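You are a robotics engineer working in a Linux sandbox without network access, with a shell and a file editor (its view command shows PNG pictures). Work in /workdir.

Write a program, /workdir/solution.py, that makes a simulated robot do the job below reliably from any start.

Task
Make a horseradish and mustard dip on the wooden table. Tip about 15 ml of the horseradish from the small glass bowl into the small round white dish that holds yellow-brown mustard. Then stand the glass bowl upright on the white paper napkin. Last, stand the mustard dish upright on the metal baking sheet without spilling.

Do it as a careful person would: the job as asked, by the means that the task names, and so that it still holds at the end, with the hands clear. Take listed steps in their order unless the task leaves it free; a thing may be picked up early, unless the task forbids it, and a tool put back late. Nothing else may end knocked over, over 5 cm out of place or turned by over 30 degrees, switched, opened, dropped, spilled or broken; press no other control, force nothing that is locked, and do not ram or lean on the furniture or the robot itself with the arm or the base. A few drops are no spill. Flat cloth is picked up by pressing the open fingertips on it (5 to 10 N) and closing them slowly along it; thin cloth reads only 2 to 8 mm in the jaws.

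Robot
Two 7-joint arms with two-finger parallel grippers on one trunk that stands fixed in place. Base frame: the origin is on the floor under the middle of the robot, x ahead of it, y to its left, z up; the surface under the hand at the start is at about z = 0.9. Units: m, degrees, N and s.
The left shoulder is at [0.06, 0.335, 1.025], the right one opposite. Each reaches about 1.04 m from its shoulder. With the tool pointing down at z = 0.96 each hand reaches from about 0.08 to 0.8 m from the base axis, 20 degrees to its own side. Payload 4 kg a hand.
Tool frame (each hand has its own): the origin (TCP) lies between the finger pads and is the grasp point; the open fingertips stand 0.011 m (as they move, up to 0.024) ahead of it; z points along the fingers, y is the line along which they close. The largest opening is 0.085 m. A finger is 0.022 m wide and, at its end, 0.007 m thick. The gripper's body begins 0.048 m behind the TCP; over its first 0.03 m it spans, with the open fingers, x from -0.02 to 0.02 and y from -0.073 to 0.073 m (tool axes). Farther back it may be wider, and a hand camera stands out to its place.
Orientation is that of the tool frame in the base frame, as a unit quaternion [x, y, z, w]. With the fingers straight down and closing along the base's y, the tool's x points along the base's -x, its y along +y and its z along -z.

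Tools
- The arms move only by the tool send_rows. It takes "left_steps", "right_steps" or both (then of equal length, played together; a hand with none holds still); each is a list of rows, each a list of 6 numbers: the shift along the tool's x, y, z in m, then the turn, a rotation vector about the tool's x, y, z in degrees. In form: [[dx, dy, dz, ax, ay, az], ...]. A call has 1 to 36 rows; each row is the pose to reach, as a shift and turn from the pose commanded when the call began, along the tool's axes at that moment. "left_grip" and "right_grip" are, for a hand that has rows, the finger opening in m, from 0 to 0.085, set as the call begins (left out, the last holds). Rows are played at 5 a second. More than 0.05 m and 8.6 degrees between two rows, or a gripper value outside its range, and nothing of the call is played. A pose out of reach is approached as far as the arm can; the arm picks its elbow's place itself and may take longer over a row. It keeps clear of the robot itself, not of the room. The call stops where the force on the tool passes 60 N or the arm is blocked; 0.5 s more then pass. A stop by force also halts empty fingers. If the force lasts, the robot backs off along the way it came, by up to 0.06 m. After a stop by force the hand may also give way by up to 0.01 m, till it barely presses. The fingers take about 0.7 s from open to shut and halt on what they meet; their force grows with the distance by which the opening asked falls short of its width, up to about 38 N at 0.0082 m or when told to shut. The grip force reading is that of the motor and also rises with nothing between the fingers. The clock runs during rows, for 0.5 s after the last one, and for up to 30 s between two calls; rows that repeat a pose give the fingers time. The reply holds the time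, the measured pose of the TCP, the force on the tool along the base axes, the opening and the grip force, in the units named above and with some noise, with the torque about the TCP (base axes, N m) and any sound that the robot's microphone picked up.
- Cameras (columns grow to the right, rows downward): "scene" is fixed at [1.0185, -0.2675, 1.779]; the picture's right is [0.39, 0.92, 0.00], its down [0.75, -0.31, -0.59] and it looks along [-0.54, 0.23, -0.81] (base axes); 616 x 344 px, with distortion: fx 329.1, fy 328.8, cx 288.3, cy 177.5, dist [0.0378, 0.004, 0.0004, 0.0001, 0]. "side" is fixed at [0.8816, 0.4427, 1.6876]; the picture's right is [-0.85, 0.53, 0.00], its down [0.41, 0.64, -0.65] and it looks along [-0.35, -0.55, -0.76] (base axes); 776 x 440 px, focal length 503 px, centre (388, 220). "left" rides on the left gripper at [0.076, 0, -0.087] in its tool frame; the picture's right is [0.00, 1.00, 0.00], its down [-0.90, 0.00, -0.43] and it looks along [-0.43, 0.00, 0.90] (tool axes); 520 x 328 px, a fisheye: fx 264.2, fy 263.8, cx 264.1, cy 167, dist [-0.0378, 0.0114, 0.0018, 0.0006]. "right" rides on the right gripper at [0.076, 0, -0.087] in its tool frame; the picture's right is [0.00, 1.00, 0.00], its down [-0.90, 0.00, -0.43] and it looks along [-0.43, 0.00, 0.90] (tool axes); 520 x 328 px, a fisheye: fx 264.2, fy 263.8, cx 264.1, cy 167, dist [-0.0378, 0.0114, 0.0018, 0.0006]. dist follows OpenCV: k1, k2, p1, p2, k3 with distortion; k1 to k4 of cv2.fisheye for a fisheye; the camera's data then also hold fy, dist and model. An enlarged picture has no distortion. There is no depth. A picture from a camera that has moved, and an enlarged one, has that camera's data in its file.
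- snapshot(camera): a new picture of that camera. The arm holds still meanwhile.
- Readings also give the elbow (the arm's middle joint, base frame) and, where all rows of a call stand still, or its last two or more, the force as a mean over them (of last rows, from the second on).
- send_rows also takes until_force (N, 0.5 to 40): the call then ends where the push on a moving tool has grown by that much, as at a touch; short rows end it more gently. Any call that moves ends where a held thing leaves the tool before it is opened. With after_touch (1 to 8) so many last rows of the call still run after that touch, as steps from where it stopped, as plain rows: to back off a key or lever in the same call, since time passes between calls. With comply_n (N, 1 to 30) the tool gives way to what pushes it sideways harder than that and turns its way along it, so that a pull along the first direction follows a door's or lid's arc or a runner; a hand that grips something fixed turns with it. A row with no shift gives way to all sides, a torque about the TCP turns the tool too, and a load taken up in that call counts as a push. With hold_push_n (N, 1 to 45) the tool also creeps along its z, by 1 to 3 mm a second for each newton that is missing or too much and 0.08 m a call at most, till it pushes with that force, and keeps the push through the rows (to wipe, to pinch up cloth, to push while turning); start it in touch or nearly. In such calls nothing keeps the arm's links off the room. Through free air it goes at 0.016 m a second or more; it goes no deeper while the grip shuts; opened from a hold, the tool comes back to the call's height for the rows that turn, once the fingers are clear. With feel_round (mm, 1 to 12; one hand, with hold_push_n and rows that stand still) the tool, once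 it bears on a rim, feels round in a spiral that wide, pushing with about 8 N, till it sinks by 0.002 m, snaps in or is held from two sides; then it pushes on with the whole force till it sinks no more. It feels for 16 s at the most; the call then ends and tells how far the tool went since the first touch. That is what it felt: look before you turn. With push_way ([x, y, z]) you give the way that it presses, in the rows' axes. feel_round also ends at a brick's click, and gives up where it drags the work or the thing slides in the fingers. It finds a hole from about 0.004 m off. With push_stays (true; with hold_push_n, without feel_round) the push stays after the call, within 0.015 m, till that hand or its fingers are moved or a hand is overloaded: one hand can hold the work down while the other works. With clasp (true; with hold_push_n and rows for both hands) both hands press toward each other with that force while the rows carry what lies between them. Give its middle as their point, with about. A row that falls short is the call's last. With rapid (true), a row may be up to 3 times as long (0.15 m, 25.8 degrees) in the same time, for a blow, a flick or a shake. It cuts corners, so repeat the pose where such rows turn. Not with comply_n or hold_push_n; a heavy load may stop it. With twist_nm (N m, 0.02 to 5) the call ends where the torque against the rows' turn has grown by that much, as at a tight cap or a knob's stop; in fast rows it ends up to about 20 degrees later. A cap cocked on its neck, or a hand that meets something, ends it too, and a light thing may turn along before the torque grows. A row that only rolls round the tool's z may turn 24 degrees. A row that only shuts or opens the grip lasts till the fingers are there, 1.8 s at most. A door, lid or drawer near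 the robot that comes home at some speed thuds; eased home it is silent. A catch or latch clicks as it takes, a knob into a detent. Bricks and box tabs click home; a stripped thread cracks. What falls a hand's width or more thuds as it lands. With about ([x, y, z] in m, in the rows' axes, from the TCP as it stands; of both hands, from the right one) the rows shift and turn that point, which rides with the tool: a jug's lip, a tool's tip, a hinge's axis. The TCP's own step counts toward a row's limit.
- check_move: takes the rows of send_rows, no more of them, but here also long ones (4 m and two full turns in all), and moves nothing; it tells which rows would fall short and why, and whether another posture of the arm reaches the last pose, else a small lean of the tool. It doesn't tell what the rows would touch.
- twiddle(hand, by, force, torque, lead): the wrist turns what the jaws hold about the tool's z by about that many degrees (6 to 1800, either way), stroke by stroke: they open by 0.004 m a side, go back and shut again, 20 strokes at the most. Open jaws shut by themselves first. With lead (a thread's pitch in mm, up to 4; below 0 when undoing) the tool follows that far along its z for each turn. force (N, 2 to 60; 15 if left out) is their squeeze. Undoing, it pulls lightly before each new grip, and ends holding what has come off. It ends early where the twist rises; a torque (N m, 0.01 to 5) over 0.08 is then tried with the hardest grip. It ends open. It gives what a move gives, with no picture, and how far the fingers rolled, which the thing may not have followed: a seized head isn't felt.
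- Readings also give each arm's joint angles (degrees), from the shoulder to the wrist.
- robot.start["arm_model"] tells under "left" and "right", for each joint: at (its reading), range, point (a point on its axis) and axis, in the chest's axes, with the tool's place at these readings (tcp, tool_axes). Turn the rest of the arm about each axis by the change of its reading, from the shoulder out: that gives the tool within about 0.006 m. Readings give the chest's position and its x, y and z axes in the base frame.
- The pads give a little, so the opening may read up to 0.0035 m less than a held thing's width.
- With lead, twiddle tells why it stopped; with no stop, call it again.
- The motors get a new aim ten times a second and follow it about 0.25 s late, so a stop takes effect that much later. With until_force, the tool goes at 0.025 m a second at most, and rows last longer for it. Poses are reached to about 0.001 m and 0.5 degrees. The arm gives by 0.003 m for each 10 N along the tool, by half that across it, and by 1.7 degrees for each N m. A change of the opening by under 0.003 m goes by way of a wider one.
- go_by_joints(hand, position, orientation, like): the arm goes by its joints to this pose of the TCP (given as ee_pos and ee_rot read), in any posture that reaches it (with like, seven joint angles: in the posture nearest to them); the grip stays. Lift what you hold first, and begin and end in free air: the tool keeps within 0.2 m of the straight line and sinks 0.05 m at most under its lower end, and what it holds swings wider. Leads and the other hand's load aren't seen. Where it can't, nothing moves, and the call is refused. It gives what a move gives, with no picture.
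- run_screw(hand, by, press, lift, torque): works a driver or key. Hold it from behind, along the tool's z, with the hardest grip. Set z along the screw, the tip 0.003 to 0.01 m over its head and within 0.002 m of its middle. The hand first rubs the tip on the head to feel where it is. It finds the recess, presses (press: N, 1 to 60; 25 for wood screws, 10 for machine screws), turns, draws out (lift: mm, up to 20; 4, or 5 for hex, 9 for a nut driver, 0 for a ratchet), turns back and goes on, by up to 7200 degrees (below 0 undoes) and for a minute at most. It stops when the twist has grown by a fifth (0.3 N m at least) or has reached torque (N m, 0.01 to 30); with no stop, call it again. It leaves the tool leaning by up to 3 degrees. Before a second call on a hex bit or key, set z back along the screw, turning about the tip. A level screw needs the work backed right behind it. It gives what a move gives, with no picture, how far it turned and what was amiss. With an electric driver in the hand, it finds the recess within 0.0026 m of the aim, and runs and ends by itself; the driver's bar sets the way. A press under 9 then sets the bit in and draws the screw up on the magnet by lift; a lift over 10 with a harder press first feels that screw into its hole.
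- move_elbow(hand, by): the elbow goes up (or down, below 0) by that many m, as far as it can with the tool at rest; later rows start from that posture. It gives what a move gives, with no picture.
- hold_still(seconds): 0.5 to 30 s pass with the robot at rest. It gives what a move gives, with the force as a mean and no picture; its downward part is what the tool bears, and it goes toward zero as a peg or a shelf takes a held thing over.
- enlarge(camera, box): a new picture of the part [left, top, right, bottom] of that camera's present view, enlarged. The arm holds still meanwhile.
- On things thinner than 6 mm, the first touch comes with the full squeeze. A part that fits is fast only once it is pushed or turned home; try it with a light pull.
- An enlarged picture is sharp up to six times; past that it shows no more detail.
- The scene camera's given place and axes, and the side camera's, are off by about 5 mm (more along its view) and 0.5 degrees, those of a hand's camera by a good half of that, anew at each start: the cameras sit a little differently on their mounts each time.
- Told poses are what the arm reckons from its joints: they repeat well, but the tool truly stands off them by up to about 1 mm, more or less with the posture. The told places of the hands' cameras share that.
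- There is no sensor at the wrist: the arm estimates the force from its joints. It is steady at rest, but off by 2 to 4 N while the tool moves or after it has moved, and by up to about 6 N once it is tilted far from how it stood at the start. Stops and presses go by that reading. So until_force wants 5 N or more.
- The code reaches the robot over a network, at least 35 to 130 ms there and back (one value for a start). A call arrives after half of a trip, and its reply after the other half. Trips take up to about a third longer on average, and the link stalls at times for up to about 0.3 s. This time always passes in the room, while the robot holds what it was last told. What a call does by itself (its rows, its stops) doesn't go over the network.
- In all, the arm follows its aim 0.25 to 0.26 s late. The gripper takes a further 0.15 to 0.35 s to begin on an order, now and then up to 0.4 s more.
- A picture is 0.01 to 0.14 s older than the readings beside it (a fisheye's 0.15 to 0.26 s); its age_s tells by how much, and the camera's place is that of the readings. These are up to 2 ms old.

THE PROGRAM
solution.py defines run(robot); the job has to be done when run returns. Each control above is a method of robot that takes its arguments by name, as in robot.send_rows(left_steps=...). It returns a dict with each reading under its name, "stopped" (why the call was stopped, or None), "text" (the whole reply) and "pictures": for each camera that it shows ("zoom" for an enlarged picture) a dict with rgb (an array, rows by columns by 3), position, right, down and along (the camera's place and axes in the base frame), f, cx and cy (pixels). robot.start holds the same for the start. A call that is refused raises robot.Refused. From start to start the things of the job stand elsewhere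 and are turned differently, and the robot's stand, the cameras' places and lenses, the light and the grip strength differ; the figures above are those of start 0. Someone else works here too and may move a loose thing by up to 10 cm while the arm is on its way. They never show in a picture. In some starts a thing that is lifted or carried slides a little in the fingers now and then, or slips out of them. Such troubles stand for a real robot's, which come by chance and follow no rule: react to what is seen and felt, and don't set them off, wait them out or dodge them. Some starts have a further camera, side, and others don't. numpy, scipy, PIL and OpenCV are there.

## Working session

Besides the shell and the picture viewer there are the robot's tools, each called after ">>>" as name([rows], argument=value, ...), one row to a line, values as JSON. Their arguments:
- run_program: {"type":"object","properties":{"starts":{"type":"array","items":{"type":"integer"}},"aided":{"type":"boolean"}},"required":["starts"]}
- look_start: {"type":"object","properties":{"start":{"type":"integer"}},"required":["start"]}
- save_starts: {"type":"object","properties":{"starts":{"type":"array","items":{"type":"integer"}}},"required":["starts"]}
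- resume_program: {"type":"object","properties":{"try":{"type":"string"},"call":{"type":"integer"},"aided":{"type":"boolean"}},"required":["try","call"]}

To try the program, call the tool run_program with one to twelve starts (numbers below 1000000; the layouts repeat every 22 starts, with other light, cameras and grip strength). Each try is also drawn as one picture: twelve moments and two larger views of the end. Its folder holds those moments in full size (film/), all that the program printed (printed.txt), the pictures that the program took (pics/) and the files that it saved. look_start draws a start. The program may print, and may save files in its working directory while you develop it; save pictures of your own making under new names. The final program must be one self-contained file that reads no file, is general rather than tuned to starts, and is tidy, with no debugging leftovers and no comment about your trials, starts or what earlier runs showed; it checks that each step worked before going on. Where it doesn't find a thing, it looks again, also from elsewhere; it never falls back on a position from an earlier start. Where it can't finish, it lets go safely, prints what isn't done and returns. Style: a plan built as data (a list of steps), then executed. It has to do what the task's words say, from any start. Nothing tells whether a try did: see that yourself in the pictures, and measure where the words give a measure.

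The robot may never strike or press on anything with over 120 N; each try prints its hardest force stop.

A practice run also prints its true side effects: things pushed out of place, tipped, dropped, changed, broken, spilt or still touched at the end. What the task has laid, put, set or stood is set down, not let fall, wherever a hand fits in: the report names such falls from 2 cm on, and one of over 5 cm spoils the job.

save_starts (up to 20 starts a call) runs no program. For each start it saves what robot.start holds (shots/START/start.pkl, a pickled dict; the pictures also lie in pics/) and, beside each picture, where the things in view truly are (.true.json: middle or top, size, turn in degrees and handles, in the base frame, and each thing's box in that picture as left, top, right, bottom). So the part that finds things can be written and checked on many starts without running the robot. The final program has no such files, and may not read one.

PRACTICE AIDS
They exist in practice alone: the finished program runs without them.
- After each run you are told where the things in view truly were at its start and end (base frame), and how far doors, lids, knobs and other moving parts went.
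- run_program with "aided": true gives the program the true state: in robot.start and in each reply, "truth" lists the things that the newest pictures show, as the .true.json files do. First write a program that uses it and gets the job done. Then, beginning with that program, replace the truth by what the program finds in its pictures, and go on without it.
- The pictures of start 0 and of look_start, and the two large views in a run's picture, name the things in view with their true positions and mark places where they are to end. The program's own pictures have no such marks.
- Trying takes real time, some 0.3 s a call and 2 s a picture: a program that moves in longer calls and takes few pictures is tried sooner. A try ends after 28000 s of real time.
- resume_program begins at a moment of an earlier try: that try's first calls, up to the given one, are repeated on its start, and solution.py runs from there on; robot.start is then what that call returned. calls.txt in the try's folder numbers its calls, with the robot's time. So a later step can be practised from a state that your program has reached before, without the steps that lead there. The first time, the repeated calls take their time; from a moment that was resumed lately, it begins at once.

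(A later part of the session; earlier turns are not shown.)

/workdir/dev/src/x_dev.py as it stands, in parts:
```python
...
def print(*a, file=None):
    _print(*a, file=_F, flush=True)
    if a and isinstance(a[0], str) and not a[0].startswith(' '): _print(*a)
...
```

View /workdir/view/sheet.png

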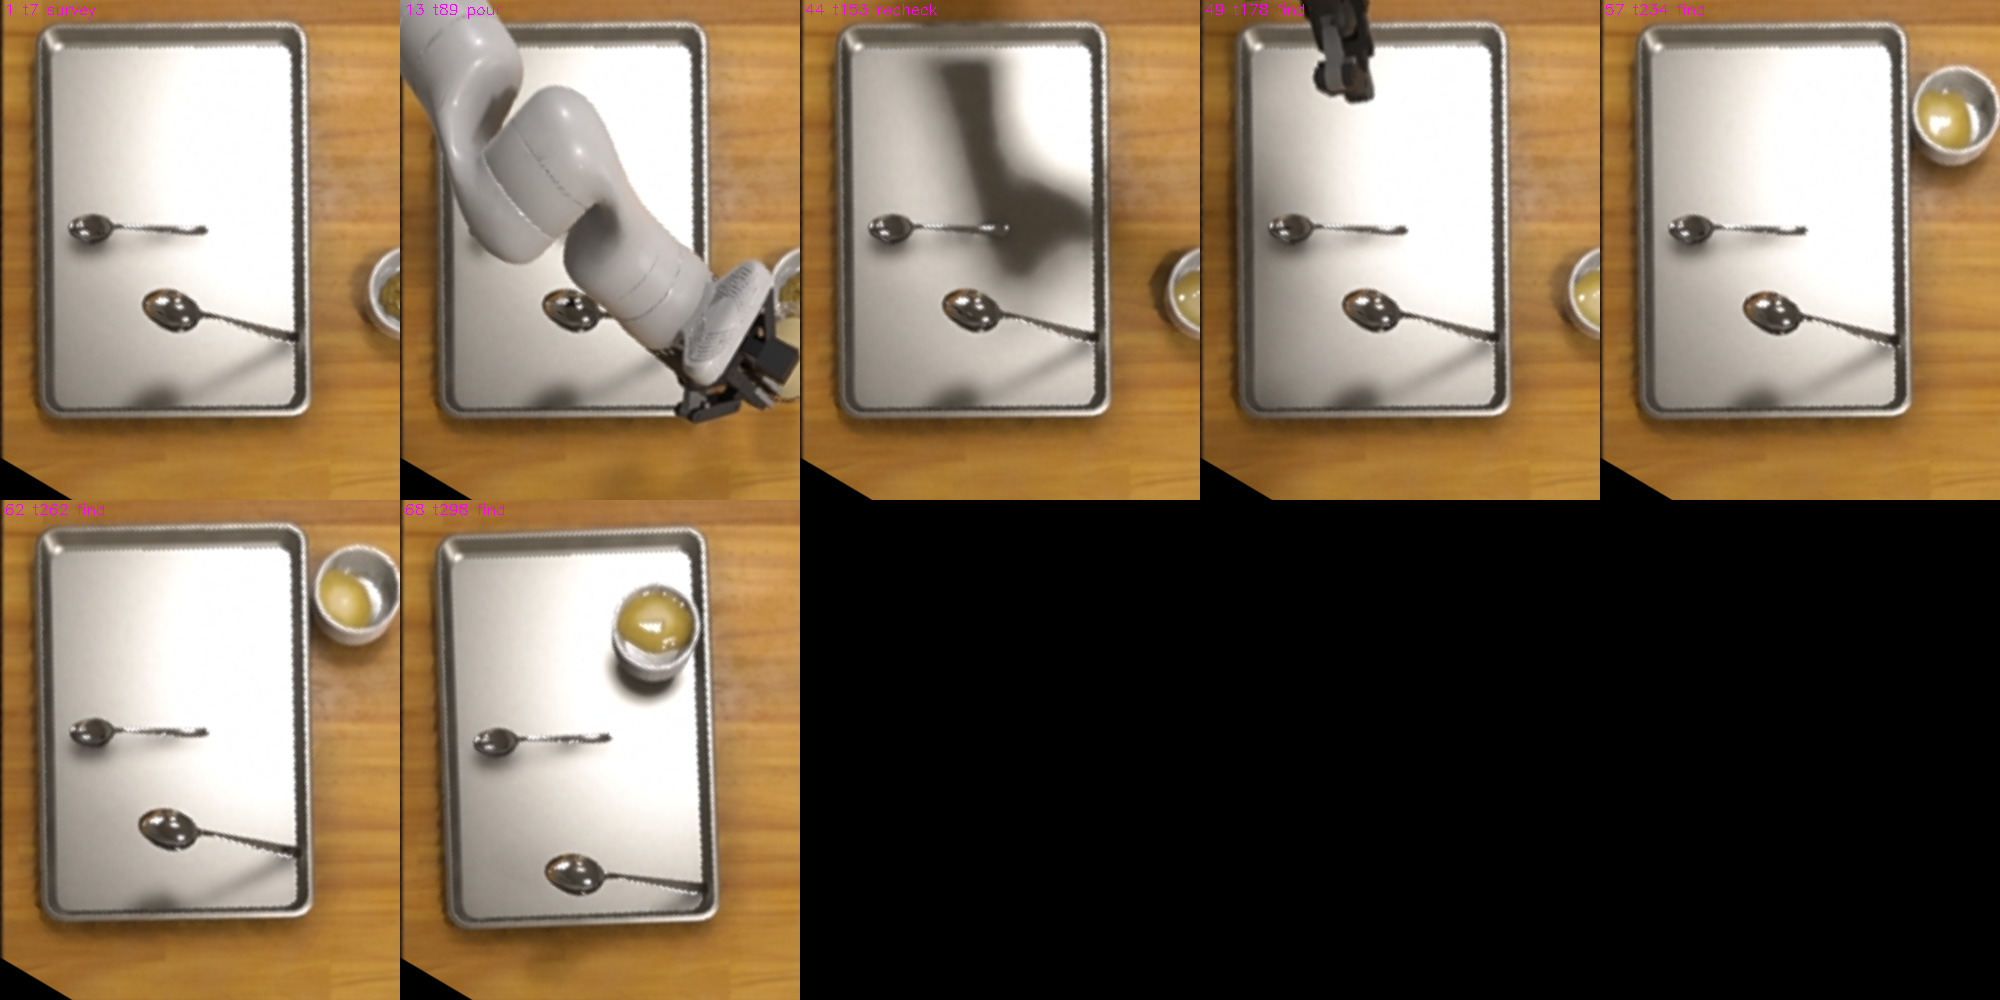

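```bash
cd /workdir; grep -n "" runs/026_start1/calls.txt | awk -F: '{print $2}' | awk '$2>220 && $2<300' | tr '\n' ';'; echo; tail -22 runs/025_start4/calls.txt | tr '\n' ';'; cat > solution.py <<'EOF'
def run(robot):
    t = robot.start['time_s']
    for i in range(12):
        r = robot.snapshot(camera='scene'); T = r['truth']; T = T.get('things', T) if isinstance(T, dict) else T
        print(t, [(x['name'], x['centre'], x.get('yaw')) for x in T if x['name'] in ('spoon', 'baking sheet', 'mustard dish') and 'centre' in x])
        t = robot.hold_still(seconds=8)['time_s']
EOF
```

```text
128 222.0 s send_rows;129 222.1 s snapshot;130 222.2 s check_move;131 225.6 s send_rows;132 226.9 s send_rows;133 228.9 s send_rows;134 230.4 s send_rows;135 234.4 s go_by_joints;136 234.5 s snapshot;137 234.6 s snapshot;138 240.0 s go_by_joints;139 241.8 s send_rows;140 241.8 s snapshot;141 243.9 s send_rows;142 244.0 s snapshot;143 246.4 s send_rows;144 248.7 s send_rows;145 249.9 s send_rows;146 249.9 s snapshot;147 252.0 s send_rows;148 253.2 s send_rows;149 255.1 s send_rows;150 256.7 s send_rows;151 261.5 s go_by_joints;152 261.5 s snapshot;153 261.6 s snapshot;154 267.1 s go_by_joints;155 268.8 s send_rows;156 268.9 s snapshot;157 270.9 s send_rows;158 270.9 s snapshot;159 273.2 s send_rows;160 275.6 s send_rows;161 276.8 s send_rows;162 276.8 s snapshot;163 278.9 s send_rows;164 278.9 s snapshot;165 279.1 s check_move;166 285.5 s send_rows;167 286.6 s send_rows;168 288.7 s send_rows;169 290.3 s send_rows;170 297.6 s go_by_joints;171 297.6 s snapshot;172 297.7 s snapshot;
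97 149.6 s snapshot;98 151.3 s send_rows;99 151.4 s snapshot;100 152.9 s send_rows;101 155.3 s send_rows;102 156.5 s send_rows;103 156.6 s snapshot;104 158.9 s send_rows;105 159.0 s snapshot;106 159.2 s check_move;107 165.2 s send_rows;108 171.2 s send_rows;109 171.3 s snapshot;110 174.0 s send_rows;111 177.6 s send_rows;112 178.8 s send_rows;113 180.6 s send_rows;114 182.0 s send_rows;115 182.1 s snapshot;116 182.3 s snapshot;117 185.0 s send_rows;118 187.6 s go_by_joints;
```

>>> resume_program(try="025_start4", call=118, aided=true)

```text
start 4: the program ran to its end; ended at 292 s after 24 calls; force stops 0; side effects: none; picture: runs/027_start4/film.png
truly, at the start (base frame, m): small glass bowl middle [0.373, 0.072, 0.923], turned 94.0 degrees; mustard dish middle [0.715, 0.097, 0.915], turned -17.0 degrees; paper napkin middle [0.658, 0.268, 0.901], its own corners [[0.569, 0.3, 0.9], [0.65, 0.174, 0.9], [0.65, 0.174, 0.901], [0.569, 0.3, 0.901]], 54% lying open; baking sheet top [0.555, -0.163, 0.904], turned 1.0 degrees; teaspoon middle [0.562, -0.198, 0.911], turned -89.0 degrees; baking sheet middle [0.555, -0.163, 0.909], turned 1.0 degrees; spoon middle [0.667, -0.114, 0.951], turned -88.0 degrees
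truly, at the end (base frame, m): small glass bowl middle [0.657, 0.258, 0.924], turned 136.0 degrees; mustard dish middle [0.463, -0.187, 0.919], turned 79.0 degrees; paper napkin middle [0.658, 0.268, 0.901], its own corners [[0.569, 0.3, 0.9], [0.65, 0.174, 0.9], [0.65, 0.174, 0.901], [0.569, 0.3, 0.901]], 54% lying open; baking sheet top [0.556, -0.163, 0.904], turned 1.0 degrees; rectangular dish middle [0.723, 0.552, 0.934], turned -90.0 degrees
187.6 [('mustard dish', [0.463, -0.187, 0.919], 79.0)]
196.4 [('mustard dish', [0.463, -0.187, 0.919], 79.0)]
205.1 [('mustard dish', [0.463, -0.187, 0.919], 79.0)]
213.8 [('mustard dish', [0.463, -0.187, 0.919], 79.0)]
222.5 [('mustard dish', [0.463, -0.187, 0.919], 79.0)]
231.2 [('mustard dish', [0.463, -0.187, 0.919], 79.0)]
239.9 [('mustard dish', [0.463, -0.187, 0.919], 79.0)]
248.6 [('mustard dish', [0.463, -0.187, 0.919], 79.0)]
257.4 [('mustard dish', [0.463, -0.187, 0.919], 79.0)]
266.1 [('mustard dish', [0.463, -0.187, 0.919], 79.0)]
274.8 [('mustard dish', [0.463, -0.187, 0.919], 79.0)]
283.5 [('mustard dish', [0.463, -0.187, 0.919], 79.0)]
```

```bash
cd /workdir; ls; ls dev dev/src; cat dev/mk.sh; wc -l dev/src/*; cat dev/src/a_head.py
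```

```text
__pycache__
dev
pics
runs
shots
solution.py
start0
view
dev:
cm.py
col.py
common.py
dp.py
dv.py
g1.py
g2.py
gl.py
gt.py
kin.py
lay.py
lg.py
lib0.py
lib1.py
lib2.py
libx.py
lv.py
mk.sh
mkc.py
mkres.py
on.py
pv.py
rv.py
rv2.py
s1.py
sheet.py
src
src_020
t1.py
t2.py
t3.py
t4.py
th.py
th2.py
th3.py
th4.py
th5.py
tj.py
tl.py
tl2.py
tl3.py
tl4.py
tl5.py
tl6.py
tl7.py
tl8.py
tl9.py
tp.py
tp2.py
tp3.py
tv.py
tv2.py

dev/src:
a_head.py
b_vision.py
c_plan.py
d_job.py
x_d1.py
x_dev.py
x_drip.py
x_drop.py
x_gbj.py
x_lift.py
x_move.py
x_slow.py
x_table.py
#!/bin/bash
cd /workdir/dev/src; cat a_head.py b_vision.py c_plan.py d_job.py $@ > /workdir/solution.py; python -m py_compile /workdir/solution.py && echo built
   87 dev/src/a_head.py
  286 dev/src/b_vision.py
  280 dev/src/c_plan.py
  446 dev/src/d_job.py
   34 dev/src/x_d1.py
   89 dev/src/x_dev.py
   24 dev/src/x_drip.py
   13 dev/src/x_drop.py
   24 dev/src/x_gbj.py
   27 dev/src/x_lift.py
   12 dev/src/x_move.py
   22 dev/src/x_slow.py
   19 dev/src/x_table.py
 1363 total
"""Tip 15 ml of horseradish into the mustard dish, stand the glass bowl on the napkin and the dish on the sheet."""
import itertools
from collections import namedtuple
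from functools import cached_property

import cv2
import numpy as np
from scipy import ndimage, sparse
from scipy.optimize import minimize
from scipy.sparse.csgraph import dijkstra
from scipy.spatial.transform import Rotation, Slerp

DOSE = 15.0
TABLE = 0.900
HANDS = ("left", "right")

# Outer radius, radius at which the rim's edge shows, height, radius of the foot, outward slope of the wall
# in degrees, and depth of the pinch.
Vessel = namedtuple("Vessel", "radius rim height foot slope depth")
VESSELS = {"bowl": Vessel(0.045, 0.044, 0.046, 0.026, 10.0, 0.019),
           "dish": Vessel(0.042, 0.0425, 0.031, 0.036, 2.0, 0.016)}
# Length, width, and height of the surface on which a vessel stands.
Flat = namedtuple("Flat", "length width floor")
FLATS = {"napkin": Flat(0.15, 0.12, 0.001), "sheet": Flat(0.39, 0.27, 0.004)}


class Failed(Exception):
    """An attempt at a step went wrong."""


# ---------------------------------------------------------------- poses: 4 x 4 matrices, or stacks of them

def shift(x=0.0, y=0.0, z=0.0):
    offset = np.stack(np.broadcast_arrays(x, y, z), -1)
    pose = np.tile(np.eye(4), offset.shape[:-1] + (1, 1))
    pose[..., :3, 3] = offset
    return pose


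def turn(axis, degrees):
    i, j = {"x": (1, 2), "y": (2, 0), "z": (0, 1)}[axis]
    c, s = np.cos(np.radians(degrees)), np.sin(np.radians(degrees))
    pose = np.tile(np.eye(4), np.shape(degrees) + (1, 1))
    pose[..., i, i], pose[..., i, j], pose[..., j, i], pose[..., j, j] = c, -s, s, c
    return pose


def apply(pose, points):
    return np.asarray(points) @ np.swapaxes(pose[..., :3, :3], -1, -2) + pose[..., None, :3, 3]


def heading(pose):
    """The turn of a pose about the vertical, read from its y axis."""
    return np.degrees(np.arctan2(-pose[0, 1], pose[1, 1]))


def glide(start, end, count, spin=0.0):
    """Evenly spaced poses from start (left out) to end, going round the vertical by `spin` degrees."""
    t = np.arange(1, count + 1) / count
    rest = Rotation.from_matrix((start.T @ turn("z", -spin) @ end)[:3, :3]).as_rotvec()
    poses = turn("z", spin * t)
    poses[:, :3, :3] = poses[:, :3, :3] @ start[:3, :3] @ Rotation.from_rotvec(np.outer(t, rest)).as_matrix()
    poses[:, :3, 3] = start[:3, 3] + np.outer(t, end[:3, 3] - start[:3, 3])
    return poses


def circle(radius, z=0.0, count=90):
    angle = np.linspace(0, 2 * np.pi, count, endpoint=False)
    return np.c_[radius * np.cos(angle), radius * np.sin(angle), np.full(count, z)]


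def ramp(value, zero, one):
    return np.clip((value - zero) / (one - zero), 0.0, 1.0)


def resample(poses, step, angle):
    """Poses along a path, after its first, at most `step` m and `angle` degrees apart; gentle at both ends."""
    rotations = Rotation.from_matrix(poses[:, :3, :3])
    lengths = np.maximum(np.linalg.norm(np.diff(poses[:, :3, 3], axis=0), axis=1) / step,
                         np.degrees((rotations[:-1].inv() * rotations[1:]).magnitude()) / angle)
    along = np.r_[0, np.cumsum(lengths + 1e-6)]
    paces = np.r_[0.5, np.ones(int(along[-1])), 0.5]
    at = np.minimum(np.cumsum(paces) / paces.sum() * along[-1], along[-1])
    result = shift(*(np.interp(at, along, poses[:, k, 3]) for k in range(3)))
    result[:, :3, :3] = Slerp(along, rotations)(at).as_matrix()
    return result
```

```bash
cd /workdir; cat dev/src/b_vision.py
```

```text
# ---------------------------------------------------------------- seeing

CELL = 0.004
SEEN = 0.55
RIM_SEEN = 0.25
RIM_FOUND = 0.40
GRID = np.stack(np.meshgrid(np.arange(0.10, 1.05, CELL), np.arange(-0.70, 0.70, CELL), indexing="ij"), -1)
REACHABLE = (GRID[..., 0] > 0.2) & (GRID[..., 0] < 0.9) & (np.abs(GRID[..., 1]) < 0.58)

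Sighting = namedtuple("Sighting", "xy yaw score")


def project(camera, points):
    """Pixel positions of points in the base frame; far outside the picture for points behind the camera."""
    offset = np.asarray(points, float) - camera["position"]
    x, y, z = (offset @ camera[axis] for axis in ("right", "down", "along"))
    behind = z < 0.01
    z = np.maximum(z, 0.01)
    k = camera.get("dist")
    if camera.get("model") == "fisheye":
        radius = np.hypot(x, y) + 1e-9
        t = np.arctan2(radius, z)
        scale = t * np.polyval([k[3], k[2], k[1], k[0], 1.0], t * t) / radius
        a, b = x * scale, y * scale
        behind |= t > 1.05
    else:
        a, b = x / z, y / z
        r2 = a * a + b * b
        behind |= r2 > 2.5
        if k is not None:
            scale = np.polyval([k[4], k[1], k[0], 1.0], r2)
            a, b = (a * scale + 2 * k[2] * a * b + k[3] * (r2 + 2 * a * a),
                    b * scale + 2 * k[3] * a * b + k[2] * (r2 + 2 * b * b))
    pixels = np.stack([camera["cx"] + camera["f"] * a, camera["cy"] + camera.get("fy", camera["f"]) * b], -1)
    return np.where(behind[..., None], -1e3, pixels).astype(np.float32)


class View:
    """A picture, its colours measured against the wood of the table, and the parts that the robot hides."""

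    def __init__(self, camera, hidden_by=()):
        self.camera = camera
        self.log = np.log(cv2.GaussianBlur(camera["rgb"].astype(np.float32), (0, 0), 0.6) + 4)
        red, green, blue = cv2.split(self.log)
        warmth = red - blue
        wood = (warmth > 0.8) & (green > 3.9)
        wood = wood if wood.sum() > 500 else warmth >= np.percentile(warmth, 90)
        self.pale = np.median(warmth[wood]) - warmth
        self.tint = red - green - np.median((red - green)[wood]) + 0.285 * self.pale
        self.light = green - np.median(green[wood])
        self.shown = (self.light > -1.0).astype(np.float32)
        for *centre, radius in hidden_by:
            distance = np.linalg.norm(centre - camera["position"])
            if distance > 1.5 * radius:
                pixel = project(camera, centre).round().astype(int)
                cv2.circle(self.shown, tuple(map(int, pixel)), int(camera["f"] * radius / distance), 0, -1)

    @cached_property
    def edges(self):
        """Edge direction as cosine and sine of the doubled angle, shortened where the edge is faint."""
        dx, dy = (cv2.Sobel(self.log, -1, *order, scale=1 / 8) for order in ((1, 0), (0, 1)))
        xx, yy, xy = (cv2.GaussianBlur(product.mean(-1), (0, 0), 0.8) for product in (dx * dx, dy * dy, dx * dy))
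        return np.dstack([xx - yy, 2 * xy]) / (xx + yy + 0.04 ** 2)[..., None]

    def sample(self, image, points):
        return cv2.remap(image, project(self.camera, points), None, cv2.INTER_LINEAR, borderValue=0)

    def from_above(self, image, height):
        """What is shown of an image, laid out on the grid at a height over the table."""
        return self.sample(image * self.shown, np.dstack([GRID, np.full(GRID.shape[:2], TABLE + height)]))

    def mean(self, image, height, kernels):
        """For each kernel: the mean of the image round each cell, and the share of the kernel that is shown."""
        layers = np.dstack([self.from_above(image, height), self.from_above(np.float32(1), height)])
        for kernel in kernels:
            total, shown = cv2.split(cv2.filter2D(layers, -1, kernel / kernel.sum(), borderType=cv2.BORDER_CONSTANT))
            yield total / np.maximum(shown, 0.02), shown

    def surround(self, image, height, kernel):
        """The image round each cell: the second highest of eight sectors of the kernel."""
        x, y = np.indices(kernel.shape) - kernel.shape[0] // 2
        sector = np.floor(np.arctan2(y, x) / (np.pi / 4) + 0.5) % 8
        means = self.mean(image, height, [kernel * (sector == k) for k in range(8)])
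        return np.sort([np.where(shown > 0.3, mean, 0.0) for mean, shown in means], axis=0)[-2]


def kernel_axes(reach):
    count = int(reach / CELL) + 1
    return np.mgrid[-count:count + 1, -count:count + 1] * CELL


def band(distance, inner, outer):
    return (ramp(distance - outer, CELL / 2, -CELL / 2) * ramp(distance - inner, -CELL / 2, CELL / 2)).astype(np.float32)


def ring(inner, outer):
    return band(np.hypot(*kernel_axes(outer)), inner, outer)


def frame(flat, yaw, inner, outer):
    """The band from `inner` to `outer` outside the edge of a turned rectangle."""
    x, y = kernel_axes(np.hypot(flat.length, flat.width) / 2 + 2 * max(outer, 0))
    c, s = np.cos(np.radians(yaw)), np.sin(np.radians(yaw))
    return band(np.maximum(np.abs(c * x + s * y) - flat.length / 2, np.abs(c * y - s * x) - flat.width / 2), inner, outer)


def bowl_scores(view):
    """A cream lump that is paler and brighter than all round it."""
    cream = ramp(view.pale, 0.3, 0.45) * ramp(view.pale, 1.0, 0.85) * ramp(view.light, -0.2, 0.0)
    (share, shown), = view.mean(cream, 0.018, [ring(-1, 0.024)])
    (lump, _), = view.mean(view.pale + view.light, 0.018, [ring(-1, 0.024)])
    contrast = lump - view.surround(view.pale + view.light, 0.018, ring(0.036, 0.05))
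    yield 0.0, ramp(share, 0.6, 0.95) * ramp(shown, 0.4, 0.8) * (ramp(contrast, 0.1, 0.5) + 0.1 * contrast.clip(0))


def dish_scores(view):
    """A white rim with something yellow inside and little white outside."""
    white = ramp(view.pale, 0.55, 0.8)
    (rim, shown), = view.mean(white, 0.031, [ring(0.033, 0.040)])
    (filling, _), = view.mean(ramp(view.pale, 0.75, 0.5), 0.016, [ring(-1, 0.016)])
    (outside, _), = view.mean(white, 0.022, [ring(0.052, 0.066)])
    yield 0.0, ramp(rim, 0.5, 1.0) * ramp(shown, 0.4, 0.8) * ramp(filling, 0.1, 0.6) * ramp(outside, 0.7, 0.25)


def flat_scores(view, flat, image, height, yaws):
    """A rectangle of a known size that is filled by the image, with none of it outside."""
    for yaw in yaws:
        kernels = frame(flat, yaw, -1, -0.004), frame(flat, yaw, -0.02, -0.004), frame(flat, yaw, 0.004, 0.02)
        (inside, shown), (border, _), (outside, around) = view.mean(image, height, kernels)
        yield yaw, (ramp(inside, 0.7, 0.95) * ramp(border - outside, 0.3, 1.0)
                    * ramp(shown, 0.2, 0.5) * (0.8 + 0.2 * shown) * ramp(around, 0.2, 0.5))


def napkin_scores(view):
    white = ramp(view.pale, 0.65, 0.85) * ramp(view.light, -0.25, 0.0)
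    return flat_scores(view, FLATS["napkin"], white, 0.0, range(0, 180, 10))


def sheet_scores(view):
    return flat_scores(view, FLATS["sheet"], ramp(view.pale, 0.5, 0.7), 0.016, range(-90, 90, 5))


SCORERS = {"bowl": bowl_scores, "dish": dish_scores, "napkin": napkin_scores, "sheet": sheet_scores}


def spot(views, name, allowed=REACHABLE):
    """The place of a thing on which the pictures agree best, as the clearest of them shows it."""
    maps = []
    for view in views:
        yaws, scores = zip(*SCORERS[name](view))
        maps.append((np.max(scores, axis=0) * allowed, np.array(yaws)[np.argmax(scores, axis=0)], view))
    slack = np.ones((9, 9), np.uint8)
    votes = sum(cv2.dilate(scores ** 2, slack) for scores, *_ in maps)
    agreed = cv2.dilate((votes == votes.max()).astype(np.uint8), slack)
    scores, yaws, _ = max(maps, key=lambda found: (found[0] * agreed).max() - 0.3 * found[2].camera["position"][2])
    cell = np.unravel_index((scores * agreed).argmax(), scores.shape)
    return Sighting(GRID[cell], float(yaws[cell]), float(scores[cell]))


def rim_match(view, vessel, poses):
    """How well the picture's edges follow the vessel's rim, and end at it, for each of the poses."""
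    def along(radius):
        pixels = project(view.camera, apply(poses, circle(radius)))
        x, y = np.moveaxis(np.roll(pixels, 1, axis=1) - np.roll(pixels, -1, axis=1), -1, 0)
        cos, sin = cv2.split(cv2.remap(view.edges, pixels, None, cv2.INTER_LINEAR, borderValue=0))
        return ((cos * (y * y - x * x) - sin * 2 * x * y) / (x * x + y * y + 1e-6)).mean(1)
    return along(vessel.rim) - 0.5 * along(vessel.rim + 0.004)


def best_fit(score, axes):
    """The parameters with the highest score: searched over the given values, then refined."""
    trials = np.stack(np.meshgrid(*axes), -1).reshape(-1, len(axes))
    first = trials[score(trials).argmax()]
    simplex = np.r_[[first], first + np.diag([axis[1] - axis[0] for axis in axes]) / 2]
    result = minimize(lambda trial: -score(trial[None])[0], first, method="Nelder-Mead",
                      options={"initial_simplex": simplex, "maxfev": 40 * len(axes)})
    return result.x, -result.fun


def best_path(scores, jumps):
    """One column for each row of the scores, with the highest sum less the cost of the jumps between columns."""
    total, origins = scores[0], []
    for row in scores[1:]:
        origins.append((total - jumps).argmax(1))
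        total = row + (total - jumps).max(1)
    path = [total.argmax()]
    for origin in reversed(origins):
        path.append(origin[path[-1]])
    return path[::-1]


def fit_standing(view, vessel, xy, reach, floor=0.0):
    """The place near xy where the picture shows the vessel's rim level and at its full height."""
    steps = np.arange(-reach, reach + 1e-6, 0.0015)
    offset, match = best_fit(lambda trials: rim_match(view, vessel, standing(vessel, xy + trials, 0, floor)), (steps, steps))
    return Sighting(xy + offset, 0.0, match)


def search_rim(view, vessel, allowed):
    """The place among the allowed cells where the picture shows the vessel's rim best, whatever it stands on."""
    cells = GRID[allowed]
    matches = rim_match(view, vessel, standing(vessel, cells, 0))
    return max((fit_standing(view, vessel, xy, 0.003) for xy in cells[np.argsort(matches)[-12:]]), key=lambda fit: fit.score)


def fit_leaning(views, vessel, xy):
    """The pose of a vessel near xy that may rest with one side of its foot on something."""
    def poses(trials):
        lean = Rotation.from_rotvec(np.c_[trials[:, 2:], np.zeros(len(trials))], degrees=True)
        lift = vessel.foot * np.sin(lean.magnitude()) - vessel.height * (1 - np.cos(lean.magnitude()))
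        result = standing(vessel, xy + trials[:, :2], 0, lift + 0.002)
        result[:, :3, :3] = lean.as_matrix()
        return result

    def score(trials):
        matches = [rim_match(view, vessel, poses(trials)) for view in views]
        return np.mean(matches, axis=0) - 0.003 * np.linalg.norm(trials[:, 2:], axis=1)

    steps, leans = np.r_[-16:17:2] / 1000, np.r_[-24:25:6.0]
    return poses(best_fit(score, (steps, steps, leans, leans))[0][None])[0]


def fit_held(view, vessel, tool, grasp, margin):
    """The tool's pose in the frame of the held vessel; as before, unless a slide fits better by the margin."""
    def score(slides):
        poses = tool @ shift(*slides.T) @ np.linalg.inv(grasp)
        return rim_match(view, vessel, poses) - np.linalg.norm(slides * [8, 12, 8], axis=1)

    slide, match = best_fit(score, (np.r_[-12:13:2] / 1000, np.r_[-3:4:3] / 1000, np.r_[-8:21:2] / 1000))
    return grasp @ shift(*-slide) if match > max(score(np.zeros((1, 3)))[0] + margin, RIM_SEEN) else grasp


class Gauge:
    """Tells how much paste has left the tipped bowl, by what the hand's camera shows from one picture to the next.

    Two estimates are blended: how far the paste's outline has drawn back toward the lip, and how far the bowl has
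    been tilted on since paste first showed over the dish.
    """

    FULL_AREA, AREA_PER_ML = 1325.0, 31.0
    FIRST_DOLLOP, ML_PER_DEGREE = 8.6, 3.8
    ANGLES = np.radians(np.arange(-92, 41, 4))
    RADII = np.arange(4, 44, 0.5)
    RAYS = np.dstack([np.outer(np.cos(ANGLES), RADII) - 24, np.outer(np.sin(ANGLES), RADII) + 8, np.zeros((34, 80))]) / 1000
    MOUTH = np.array([circle(radius) for radius in 0.036 * np.sqrt(np.linspace(0.02, 1, 30))])

    def __init__(self):
        self.outline = np.full((len(self.ANGLES), 1), 38.0)
        self.mouth = None
        self.by_outline = self.by_tilt = 0.0

    def trace(self, view, points):
        """Follows the paste's far edge: along each ray, the radius in mm where its smooth, even colour ends."""
        red, _, blue = cv2.split(view.sample(view.camera["rgb"], points))
        glare = cv2.GaussianBlur(cv2.dilate(np.float32((blue > 200) | (red > 250)), np.ones((3, 7))), (0, 0), 1)
        colours = [cv2.GaussianBlur(view.sample(image, points), (0, 0), 0.8) for image in (view.pale, view.tint, view.light)]
        inner = (self.RADII > 0.35 * self.outline) & (self.RADII < np.maximum(self.outline - 8, 12))
        inner &= glare <= max(np.percentile(glare[inner], 10), 0.1)
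        inner &= colours[0] <= np.percentile(colours[0][inner], 80)
        pale, tint, light = (colour - np.median(colour[inner]) for colour in colours)
        unlike = np.hypot(np.maximum(pale - 0.3 * light.clip(0), -pale / 2) / 0.13, np.maximum(tint, -tint / 1.5) / 0.03)
        paste = ramp(unlike, 1.4, 0.6) * ramp(light, -1.2, -0.8) * (1 - glare) + 0.7 * glare
        slope = sum((np.gradient(colour, axis=1) / usual) ** 2 for colour, usual in zip(colours, (0.04, 0.015, 0.06)))
        edge = slope / (1 + slope) * (1 - glare)
        growth = self.RADII - self.outline
        scores = np.cumsum(paste - 0.5 - 0.5 * edge, 1) / 2 + 2 * edge - 0.6 * (growth - 1).clip(0) + 0.15 * (growth + 3).clip(None, 0)
        self.outline = self.RADII[best_path(scores, 156 * (1 - self.RADII / self.RADII[:, None]) ** 2), None]

    def stirred(self, view, dish):
        """Whether something new shows in the mouth of the dish."""
        before, self.mouth = self.mouth, cv2.blur(view.sample(view.pale, apply(dish, self.MOUTH)), (3, 3))
        change = self.mouth - (self.mouth if before is None else before)
        return ramp(np.abs(change - np.median(change)), 0.15, 0.35).mean() > 0.06

    def read(self, view, bowl, side, dish, step):
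        """The millilitres poured after a further step of tilt; `side` is the sign of y where the bowl is held."""
        self.trace(view, apply(bowl, self.RAYS * [1, side, 1]))
        area = (self.outline ** 2).sum() / 2 * (self.ANGLES[1] - self.ANGLES[0])
        before, self.by_outline = self.by_outline, (self.FULL_AREA - area) / self.AREA_PER_ML
        moving = self.by_outline > before + 0.5
        if self.by_tilt > 0:
            self.by_tilt = min(self.by_tilt + self.ML_PER_DEGREE * step, np.inf if moving else self.by_outline)
        if (self.stirred(view, dish) and moving and step <= 1) or self.by_outline > self.FIRST_DOLLOP + 4:
            self.by_tilt = max(self.by_tilt, self.FIRST_DOLLOP)
        return self.by_tilt + np.clip(self.by_outline - self.by_tilt, -12, 5) / 3 if self.by_tilt > 0 else 0.0
```

```bash
cd /workdir; cat dev/src/c_plan.py
```

```text
# ---------------------------------------------------------------- the way over the table

TALL = 0.12


def distance_to(xy):
    return np.linalg.norm(GRID - xy, axis=-1)


def outside_of(flat, sighting):
    """How far each cell lies outside the rectangle of a flat thing; below zero inside."""
    local = (GRID - sighting.xy) @ turn("z", sighting.yaw)[:2, :2]
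    return np.maximum(np.abs(local[..., 0]) - flat.length / 2, np.abs(local[..., 1]) - flat.width / 2)


def on_grid(layer, points):
    cells = (points[..., :2] - GRID[0, 0]) / CELL
    return ndimage.map_coordinates(layer, np.moveaxis(cells, -1, 0), order=1, mode="nearest")


class Ground:
    """How high things stand in each cell, what that costs a hand that comes low, and ways round it."""

    STRIDE = 3

    def __init__(self, heights):
        widened = cv2.dilate(heights.astype(np.float32), (ring(-1, 0.03) > 0.5).astype(np.uint8))
        self.heights = cv2.GaussianBlur(widened, (0, 0), 0.015 / CELL)
        toll = (0.02 + cv2.GaussianBlur(widened, (0, 0), 0.035 / CELL)[::self.STRIDE, ::self.STRIDE]) ** 2
        self.nodes = GRID[::self.STRIDE, ::self.STRIDE].reshape(-1, 2)
        index = np.arange(toll.size).reshape(toll.shape)
        a = np.concatenate([index[:-1].ravel(), index[:, :-1].ravel(), index[:-1, :-1].ravel(), index[:-1, 1:].ravel()])
        b = np.concatenate([index[1:].ravel(), index[:, 1:].ravel(), index[1:, 1:].ravel(), index[1:, :-1].ravel()])
        weights = np.linalg.norm(self.nodes[a] - self.nodes[b], axis=1) * (toll.flat[a] + toll.flat[b])
        self.graph = sparse.csr_matrix((weights, (a, b)), shape=(toll.size, toll.size))
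        self.trees = {}

    def route(self, start, end, count):
        """Evenly spaced points from start (left out) to end that keep to the bare table."""
        source, node = (int(np.linalg.norm(self.nodes - xy, axis=1).argmin()) for xy in (start, end))
        if source not in self.trees:
            self.trees[source] = dijkstra(self.graph, directed=False, indices=source, return_predecessors=True)[1]
        chain = [node]
        while chain[-1] != source:
            chain.append(self.trees[source][chain[-1]])
        points = np.vstack([start, ndimage.gaussian_filter1d(self.nodes[chain[::-1]], 2, axis=0)[2:-2], end])
        along = np.r_[0, np.cumsum(np.linalg.norm(np.diff(points, axis=0), axis=1) + 1e-9)]
        at = np.linspace(0, along[-1], count + 1)[1:]
        return np.c_[np.interp(at, along, points[:, 0]), np.interp(at, along, points[:, 1])]

    def intrusion(self, balls, radii):
        """How deep balls reach into what stands on the table, summed over the balls."""
        return np.maximum(TABLE + on_grid(self.heights, balls) + radii - balls[..., 2], 0).sum(-1)


# ---------------------------------------------------------------- the arms

# Balls (x, y, z, radius) in the tool frame that cover the hand, its camera and the wrist.
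HAND_BALLS = np.array([[0, 0.035, -0.055, 0.025], [0, -0.035, -0.055, 0.025], [0, 0, -0.11, 0.045],
                       [0.076, 0, -0.087, 0.03], [0.06, 0, -0.17, 0.04], [0, 0, -0.2, 0.05], [0, 0, -0.31, 0.06]])
FINGERS_DOWN = turn("y", 180)
HIGH = 0.25


def flipped(angles):
    """The other set of z, y, z angles that gives the same turn."""
    return angles * [1, -1, 1] + [np.pi, 0, np.pi]


class Arm:
    """Kinematics of one arm, for many joint vectors (radians) at once."""

    def __init__(self, start, hand):
        model, chest = start["arm_model"][hand], np.array(start["chest position"])
        self.zero, self.limits = np.radians(model["at"]), np.radians(model["range"])
        self.points = np.array(model["point"]) + chest
        self.axes = np.array(model["axis"]) / np.linalg.norm(model["axis"], axis=1, keepdims=True)
        self.tool = shift(*(model["tcp"] + chest))
        self.tool[:3, :3] = Rotation.from_matrix(np.transpose(model["tool_axes"])).as_matrix()
        (self.upright,), (points,), (axes,) = self.forward(np.zeros((1, 7)))
        self.shoulder, self.signs = points[1], axes.sum(1).round()
        self.upper, self.fore, self.hand = np.diff([*points[[1, 3, 5], 2], self.upright[2, 3]])
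        self.upright[:3, 3] = 0.0

    def forward(self, joints):
        """The tool's pose, and a point on each joint's axis with its direction."""
        pose, points, axes = np.tile(np.eye(4), (len(joints), 1, 1)), [], []
        for point, axis, angle in zip(self.points, self.axes, (joints - self.zero).T):
            points.append(pose[:, :3, :3] @ point + pose[:, :3, 3])
            axes.append(pose[:, :3, :3] @ axis)
            link = np.tile(np.eye(4), (len(joints), 1, 1))
            link[:, :3, :3] = Rotation.from_rotvec(np.outer(angle, axis)).as_matrix()
            link[:, :3, 3] = point - link[:, :3, :3] @ point
            pose = pose @ link
        return pose @ self.tool, np.stack(points, 1), np.stack(axes, 1)

    def follow(self, joints, paths):
        """Joints, joint places and misses along paths of the tool; the arm moves its joints as little as it can."""
        trace = []
        pose, points, axes = self.forward(joints)
        for goal in np.swapaxes(paths, 0, 1):
            for gain in (0.5, 1.0, 1.0):
                twist = goal[:, :3, :3] @ np.swapaxes(pose[:, :3, :3], 1, 2)
                twist = (twist - np.swapaxes(twist, 1, 2))[:, [2, 0, 1], [1, 2, 0]] / 2
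                error = np.c_[goal[:, :3, 3] - pose[:, :3, 3], twist][..., None]
                jacobian = np.concatenate([np.cross(axes, pose[:, None, :3, 3] - points), axes], 2)
                normal = np.swapaxes(jacobian, 1, 2) @ jacobian + 1e-4 * np.eye(6)
                joints = joints + np.clip(gain * (jacobian @ np.linalg.solve(normal, error))[..., 0], -0.4, 0.4)
                pose, points, axes = self.forward(joints)
            trace.append((joints, points, np.linalg.norm((goal - pose)[:, :3, 3], axis=1)))
        return [np.stack(part, 1) for part in zip(*trace)]

    def raised(self, poses):
        """Poses lifted high over the table, and drawn in where the arm would not reach them up there."""
        poses = shift(z=np.maximum(TABLE + HIGH - poses[..., 2, 3], 0)) @ poses
        x, y, z = (apply(poses, [[0, 0, -self.hand]])[..., 0, :] - self.shoulder).T
        pull = np.maximum(1 - np.sqrt(np.maximum((self.upper + self.fore - 0.05) ** 2 - z * z, 0) / (x * x + y * y)), 0)
        return shift(-pull * x, -pull * y) @ poses

    def postures(self, poses):
        """For each pose, joints that reach it: the elbow swung to either side, the wrist bent either way."""
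        x, y, z = (apply(poses, [[0, 0, -self.hand]])[:, 0] - self.shoulder).T
        reach = np.clip(np.sqrt(x * x + y * y + z * z), 0.2, self.upper + self.fore - 0.001)
        bend = np.arccos((reach ** 2 - self.upper ** 2 - self.fore ** 2) / (2 * self.upper * self.fore))
        aim = turn("z", np.degrees(np.arctan2(y, x))) @ turn("y", np.degrees(np.arctan2(np.hypot(x, y), z)))
        found = []
        for swivel in (-22, 22):
            arm = aim @ turn("z", swivel) @ turn("y", -np.degrees(np.arcsin(self.fore * np.sin(bend) / reach)))
            wrist = np.linalg.inv(arm @ turn("y", np.degrees(bend))) @ poses @ self.upright.T
            shoulder, wrist = (Rotation.from_matrix(part[:, :3, :3]).as_euler("ZYZ") for part in (arm, wrist))
            shoulder = np.where(np.abs(shoulder[:, ::2]).sum(1, keepdims=True) > np.pi, flipped(shoulder), shoulder)
            found += [np.c_[shoulder, bend, angles] * self.signs for angles in (wrist, flipped(wrist))]
        joints = self.follow(np.concatenate(found), np.tile(poses, (len(found), 1, 1))[:, None])[0]
        return np.swapaxes((joints.reshape(len(found), -1, 7) + np.pi) % (2 * np.pi) - np.pi, 0, 1)

    def arrivals(self, moves):
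        """The moves, begun from high up, in each posture that the arm can take there."""
        tops = self.raised(np.array([move.path[0] for move in moves]))
        return [move._replace(path=np.r_[[top], move.path], posture=posture)
                for move, top, postures in zip(moves, tops, self.postures(tops)) for posture in postures]

    def balls(self, joints):
        """Balls (x, y, z, radius) that cover the arm and its hand."""
        (pose,), (points,), _ = self.forward(joints[None])
        links = np.concatenate([np.linspace(a, b, 4) for a, b in zip(points[:-1], points[1:])])
        return np.r_[np.c_[links, np.full(len(links), 0.06)], np.c_[apply(pose, HAND_BALLS[:, :3]), HAND_BALLS[:, 3]]]

    def strain(self, joints, moves, ground, others):
        """The cost of each move (about 1 for each tight spot) and the joints at its end."""
        paths, grasps = np.array([move.path for move in moves]), np.array([move.grasp for move in moves])
        trace, points, miss = self.follow(joints, paths)
        margin = np.degrees(np.minimum(trace - self.limits[:, 0], self.limits[:, 1] - trace)).min(-1)
        balls = apply(paths, HAND_BALLS[:, :3])
        body = np.concatenate([points[:, :, 3:], balls[:, :, [0, 1, 3, 4]]], 2)
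        apart = np.min([np.linalg.norm(body - ball[:3], axis=-1).min(-1) - ball[3] for ball in others[::2]], axis=0)
        slack = [(margin - 10) / 15,
                 (np.degrees(np.abs(trace[..., 5])) - 15) / 20,
                 (np.degrees(np.abs(trace[..., 1])) + 4) / 14,
                 (points[:, :, 3, 2] - TABLE - 0.22) / 0.1,
                 (np.linalg.norm(body[..., :2], axis=-1).min(-1) - 0.13) / 0.06,
                 (apart - 0.1) / 0.08,
                 (0.02 - miss) / 0.01]
        travel = np.abs(np.diff(np.concatenate([joints[:, None], trace], 1), axis=1)).sum((1, 2))
        intrusion = ground.intrusion(balls, HAND_BALLS[:, 3])
        intrusion += 2 * ground.intrusion(apply(paths @ np.linalg.inv(grasps)[:, None], [[0, 0, -0.015]]), 0.02)
        detour = [abs(move.way.swing) / 300 if move.way else 0.0 for move in moves]
        return (sum(np.maximum(1 - part.min(1), 0) ** 2 for part in slack) + 0.02 * travel + detour
                + 15 * intrusion.max(1) + 15 * intrusion.mean(1)), trace[:, -1]


# A move: the hand, where the tool sits in the vessel's frame, the tool's path, and the joints at its beginning.
Move = namedtuple("Move", "hand grasp path posture way", defaults=[None, None])
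Way = namedtuple("Way", "yaw swing")


def ranked(arm, joints, first, legs, ground, others, beam=36):
    """Moves out of `first`, each with the cost of the cheapest chain that goes on with a move from each leg in turn.

    A leg takes the move before it and gives the moves that can follow, all with equally long paths.
    """
    chains = [(0.03 * np.abs(move.posture - joints).sum(), move.posture, move, move) for move in first]
    for leg in (*legs, None):
        costs, ends = arm.strain(np.array([chain[1] for chain in chains]), [chain[3] for chain in chains], ground, others)
        chains = sorted(((chain[0] + cost, end, *chain[2:]) for chain, cost, end in zip(chains, costs, ends)),
                        key=lambda chain: chain[0])[:beam]
        if leg:
            chains = [(*chain[:3], move) for chain in chains for move in leg(chain[3])]
    return list({id(move): (cost, move) for cost, _, move, _ in reversed(chains)}.values())


# ---------------------------------------------------------------- where the hand goes
# A vessel's frame has its origin in the middle of the rim and z up; the bowl is tipped over its -x side.

CARRY = 0.042
POUR_GAP = 0.014
BOWL_PROFILE = (0.044, 0.0), (0.041, 0.012), (0.035, 0.03), (0.025, 0.046)
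DRIP_LEVEL, DRIP_TIPPED = np.array([[-0.030, 0, -0.02], [-0.044, 0, 0.006]])
TILT_LOOK = 72.0
TILT_MAX = 114.0


def standing(vessel, xy, yaw, lift=0.0):
    return shift(xy[..., 0], xy[..., 1], TABLE + vessel.height + lift) @ turn("z", yaw)


def pinch(vessel, side, lean, skew=0.0):
    """The tool pinching the wall on one side, leaning along the wall, and moved round the rim away from the lip."""
    deepest = shift(0, side * (vessel.radius - 0.002 - vessel.depth * np.tan(np.radians(vessel.slope))), -vessel.depth)
    return (turn("z", -side * skew) @ deepest @ FINGERS_DOWN @ turn("x", side * vessel.slope) @ turn("y", lean)
            @ shift(0.011 * np.sign(lean), 0, -0.0235))


def backed_off(tool):
    """From where the hand's camera sees the whole vessel that the tool would pinch."""
    return shift(z=0.035) @ tool @ shift(-0.03, 0, -0.06)


def carry(vessel, move, xy, spin, ground, lift=CARRY):
    """Levels the vessel and takes it low over the table to a place, turning it about the vertical."""
    held = move.path[-1] @ np.linalg.inv(move.grasp)
    t = np.arange(0, 13) / 12
    route = np.r_[[held[:2, 3]], ground.route(held[:2, 3], xy, 12)]
    return standing(vessel, route, heading(held) + spin * t, np.r_[[CARRY] * 12, lift]) @ move.grasp


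def tipped(xy, way, tilt):
    """The bowl's poses just clear of the dish, with whatever may fall from its lip over the dish's mouth.

    From TILT_LOOK on it tips straight over its lip; up to there it also comes round by the way's swing.
    """
    tilt = np.asarray(tilt, float)
    first = Rotation.from_matrix((turn("z", way.swing) @ turn("y", -TILT_LOOK))[:3, :3]).as_rotvec()
    poses = turn("y", -np.maximum(tilt - TILT_LOOK, 0))
    poses[..., :3, :3] = Rotation.from_rotvec(ramp(tilt, 0, TILT_LOOK)[..., None] * first).as_matrix() @ poses[..., :3, :3]
    poses = turn("z", way.yaw - way.swing) @ poses
    cos, sin = poses[..., 2, 2], np.hypot(poses[..., 2, 0], poses[..., 2, 1])
    lowest = np.max([below * cos + radius * sin for radius, below in BOWL_PROFILE], axis=0)
    drip = DRIP_LEVEL + ramp(tilt, TILT_LOOK / 3, TILT_LOOK)[..., None] * (DRIP_TIPPED - DRIP_LEVEL)
    return standing(VESSELS["dish"], xy - apply(poses, drip[..., None, :])[..., 0, :2], 0, POUR_GAP + lowest) @ poses


def pour_leg(xy, ground):
    def leg(move):
        yaw = heading(move.path[-1] @ np.linalg.inv(move.grasp))
        for spin in range(-180, 181, 20):
            start = tipped(xy, Way(yaw + spin, 0), 0.0)
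            there = carry(VESSELS["bowl"], move, start[:2, 3], spin, ground)
            for swing in range(-160, 161, 40):
                way = Way(yaw + spin + swing, swing)
                tilts = tipped(xy, way, np.r_[0:73:9, 90, 108, 90, 72:-1:-9]) @ move.grasp
                yield move._replace(path=np.r_[there, tilts], way=way)
    return leg


def stand_leg(vessel, xy, ground):
    def leg(move):
        for spin in range(-150, 151, 30):
            there = carry(vessel, move, xy, spin, ground)
            down = shift(z=-CARRY) @ there[-1]
            yield move._replace(path=np.r_[there, [down, backed_off(down)]])
    return leg


def pick_moves(hand, vessel, xy, grasps):
    for grasp, yaw in itertools.product(grasps, range(0, 360, 20)):
        closed = standing(vessel, xy, yaw) @ grasp
        lifted = shift(z=CARRY) @ closed
        yield Move(hand, grasp, np.array([backed_off(closed), lifted, closed, lifted]))


def overhead(xy, yaw):
    """The tool's pose from which its camera takes in a baking sheet's worth of table round xy."""
    return shift(*xy, TABLE + 0.28) @ turn("z", yaw) @ shift(0.06) @ FINGERS_DOWN @ turn("y", 10)


GRASPS = {"bowl": [pinch(VESSELS["bowl"], side, 40, 20) for side in (1, -1)],
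          "dish": [pinch(VESSELS["dish"], side, lean) for side in (1, -1) for lean in (0, 30)]}
PARKED = {hand: shift(0.34, side * 0.53, TABLE + HIGH) @ turn("z", side * 110) @ FINGERS_DOWN @ turn("y", 25)
          for hand, side in zip(HANDS, (1, -1))}
```

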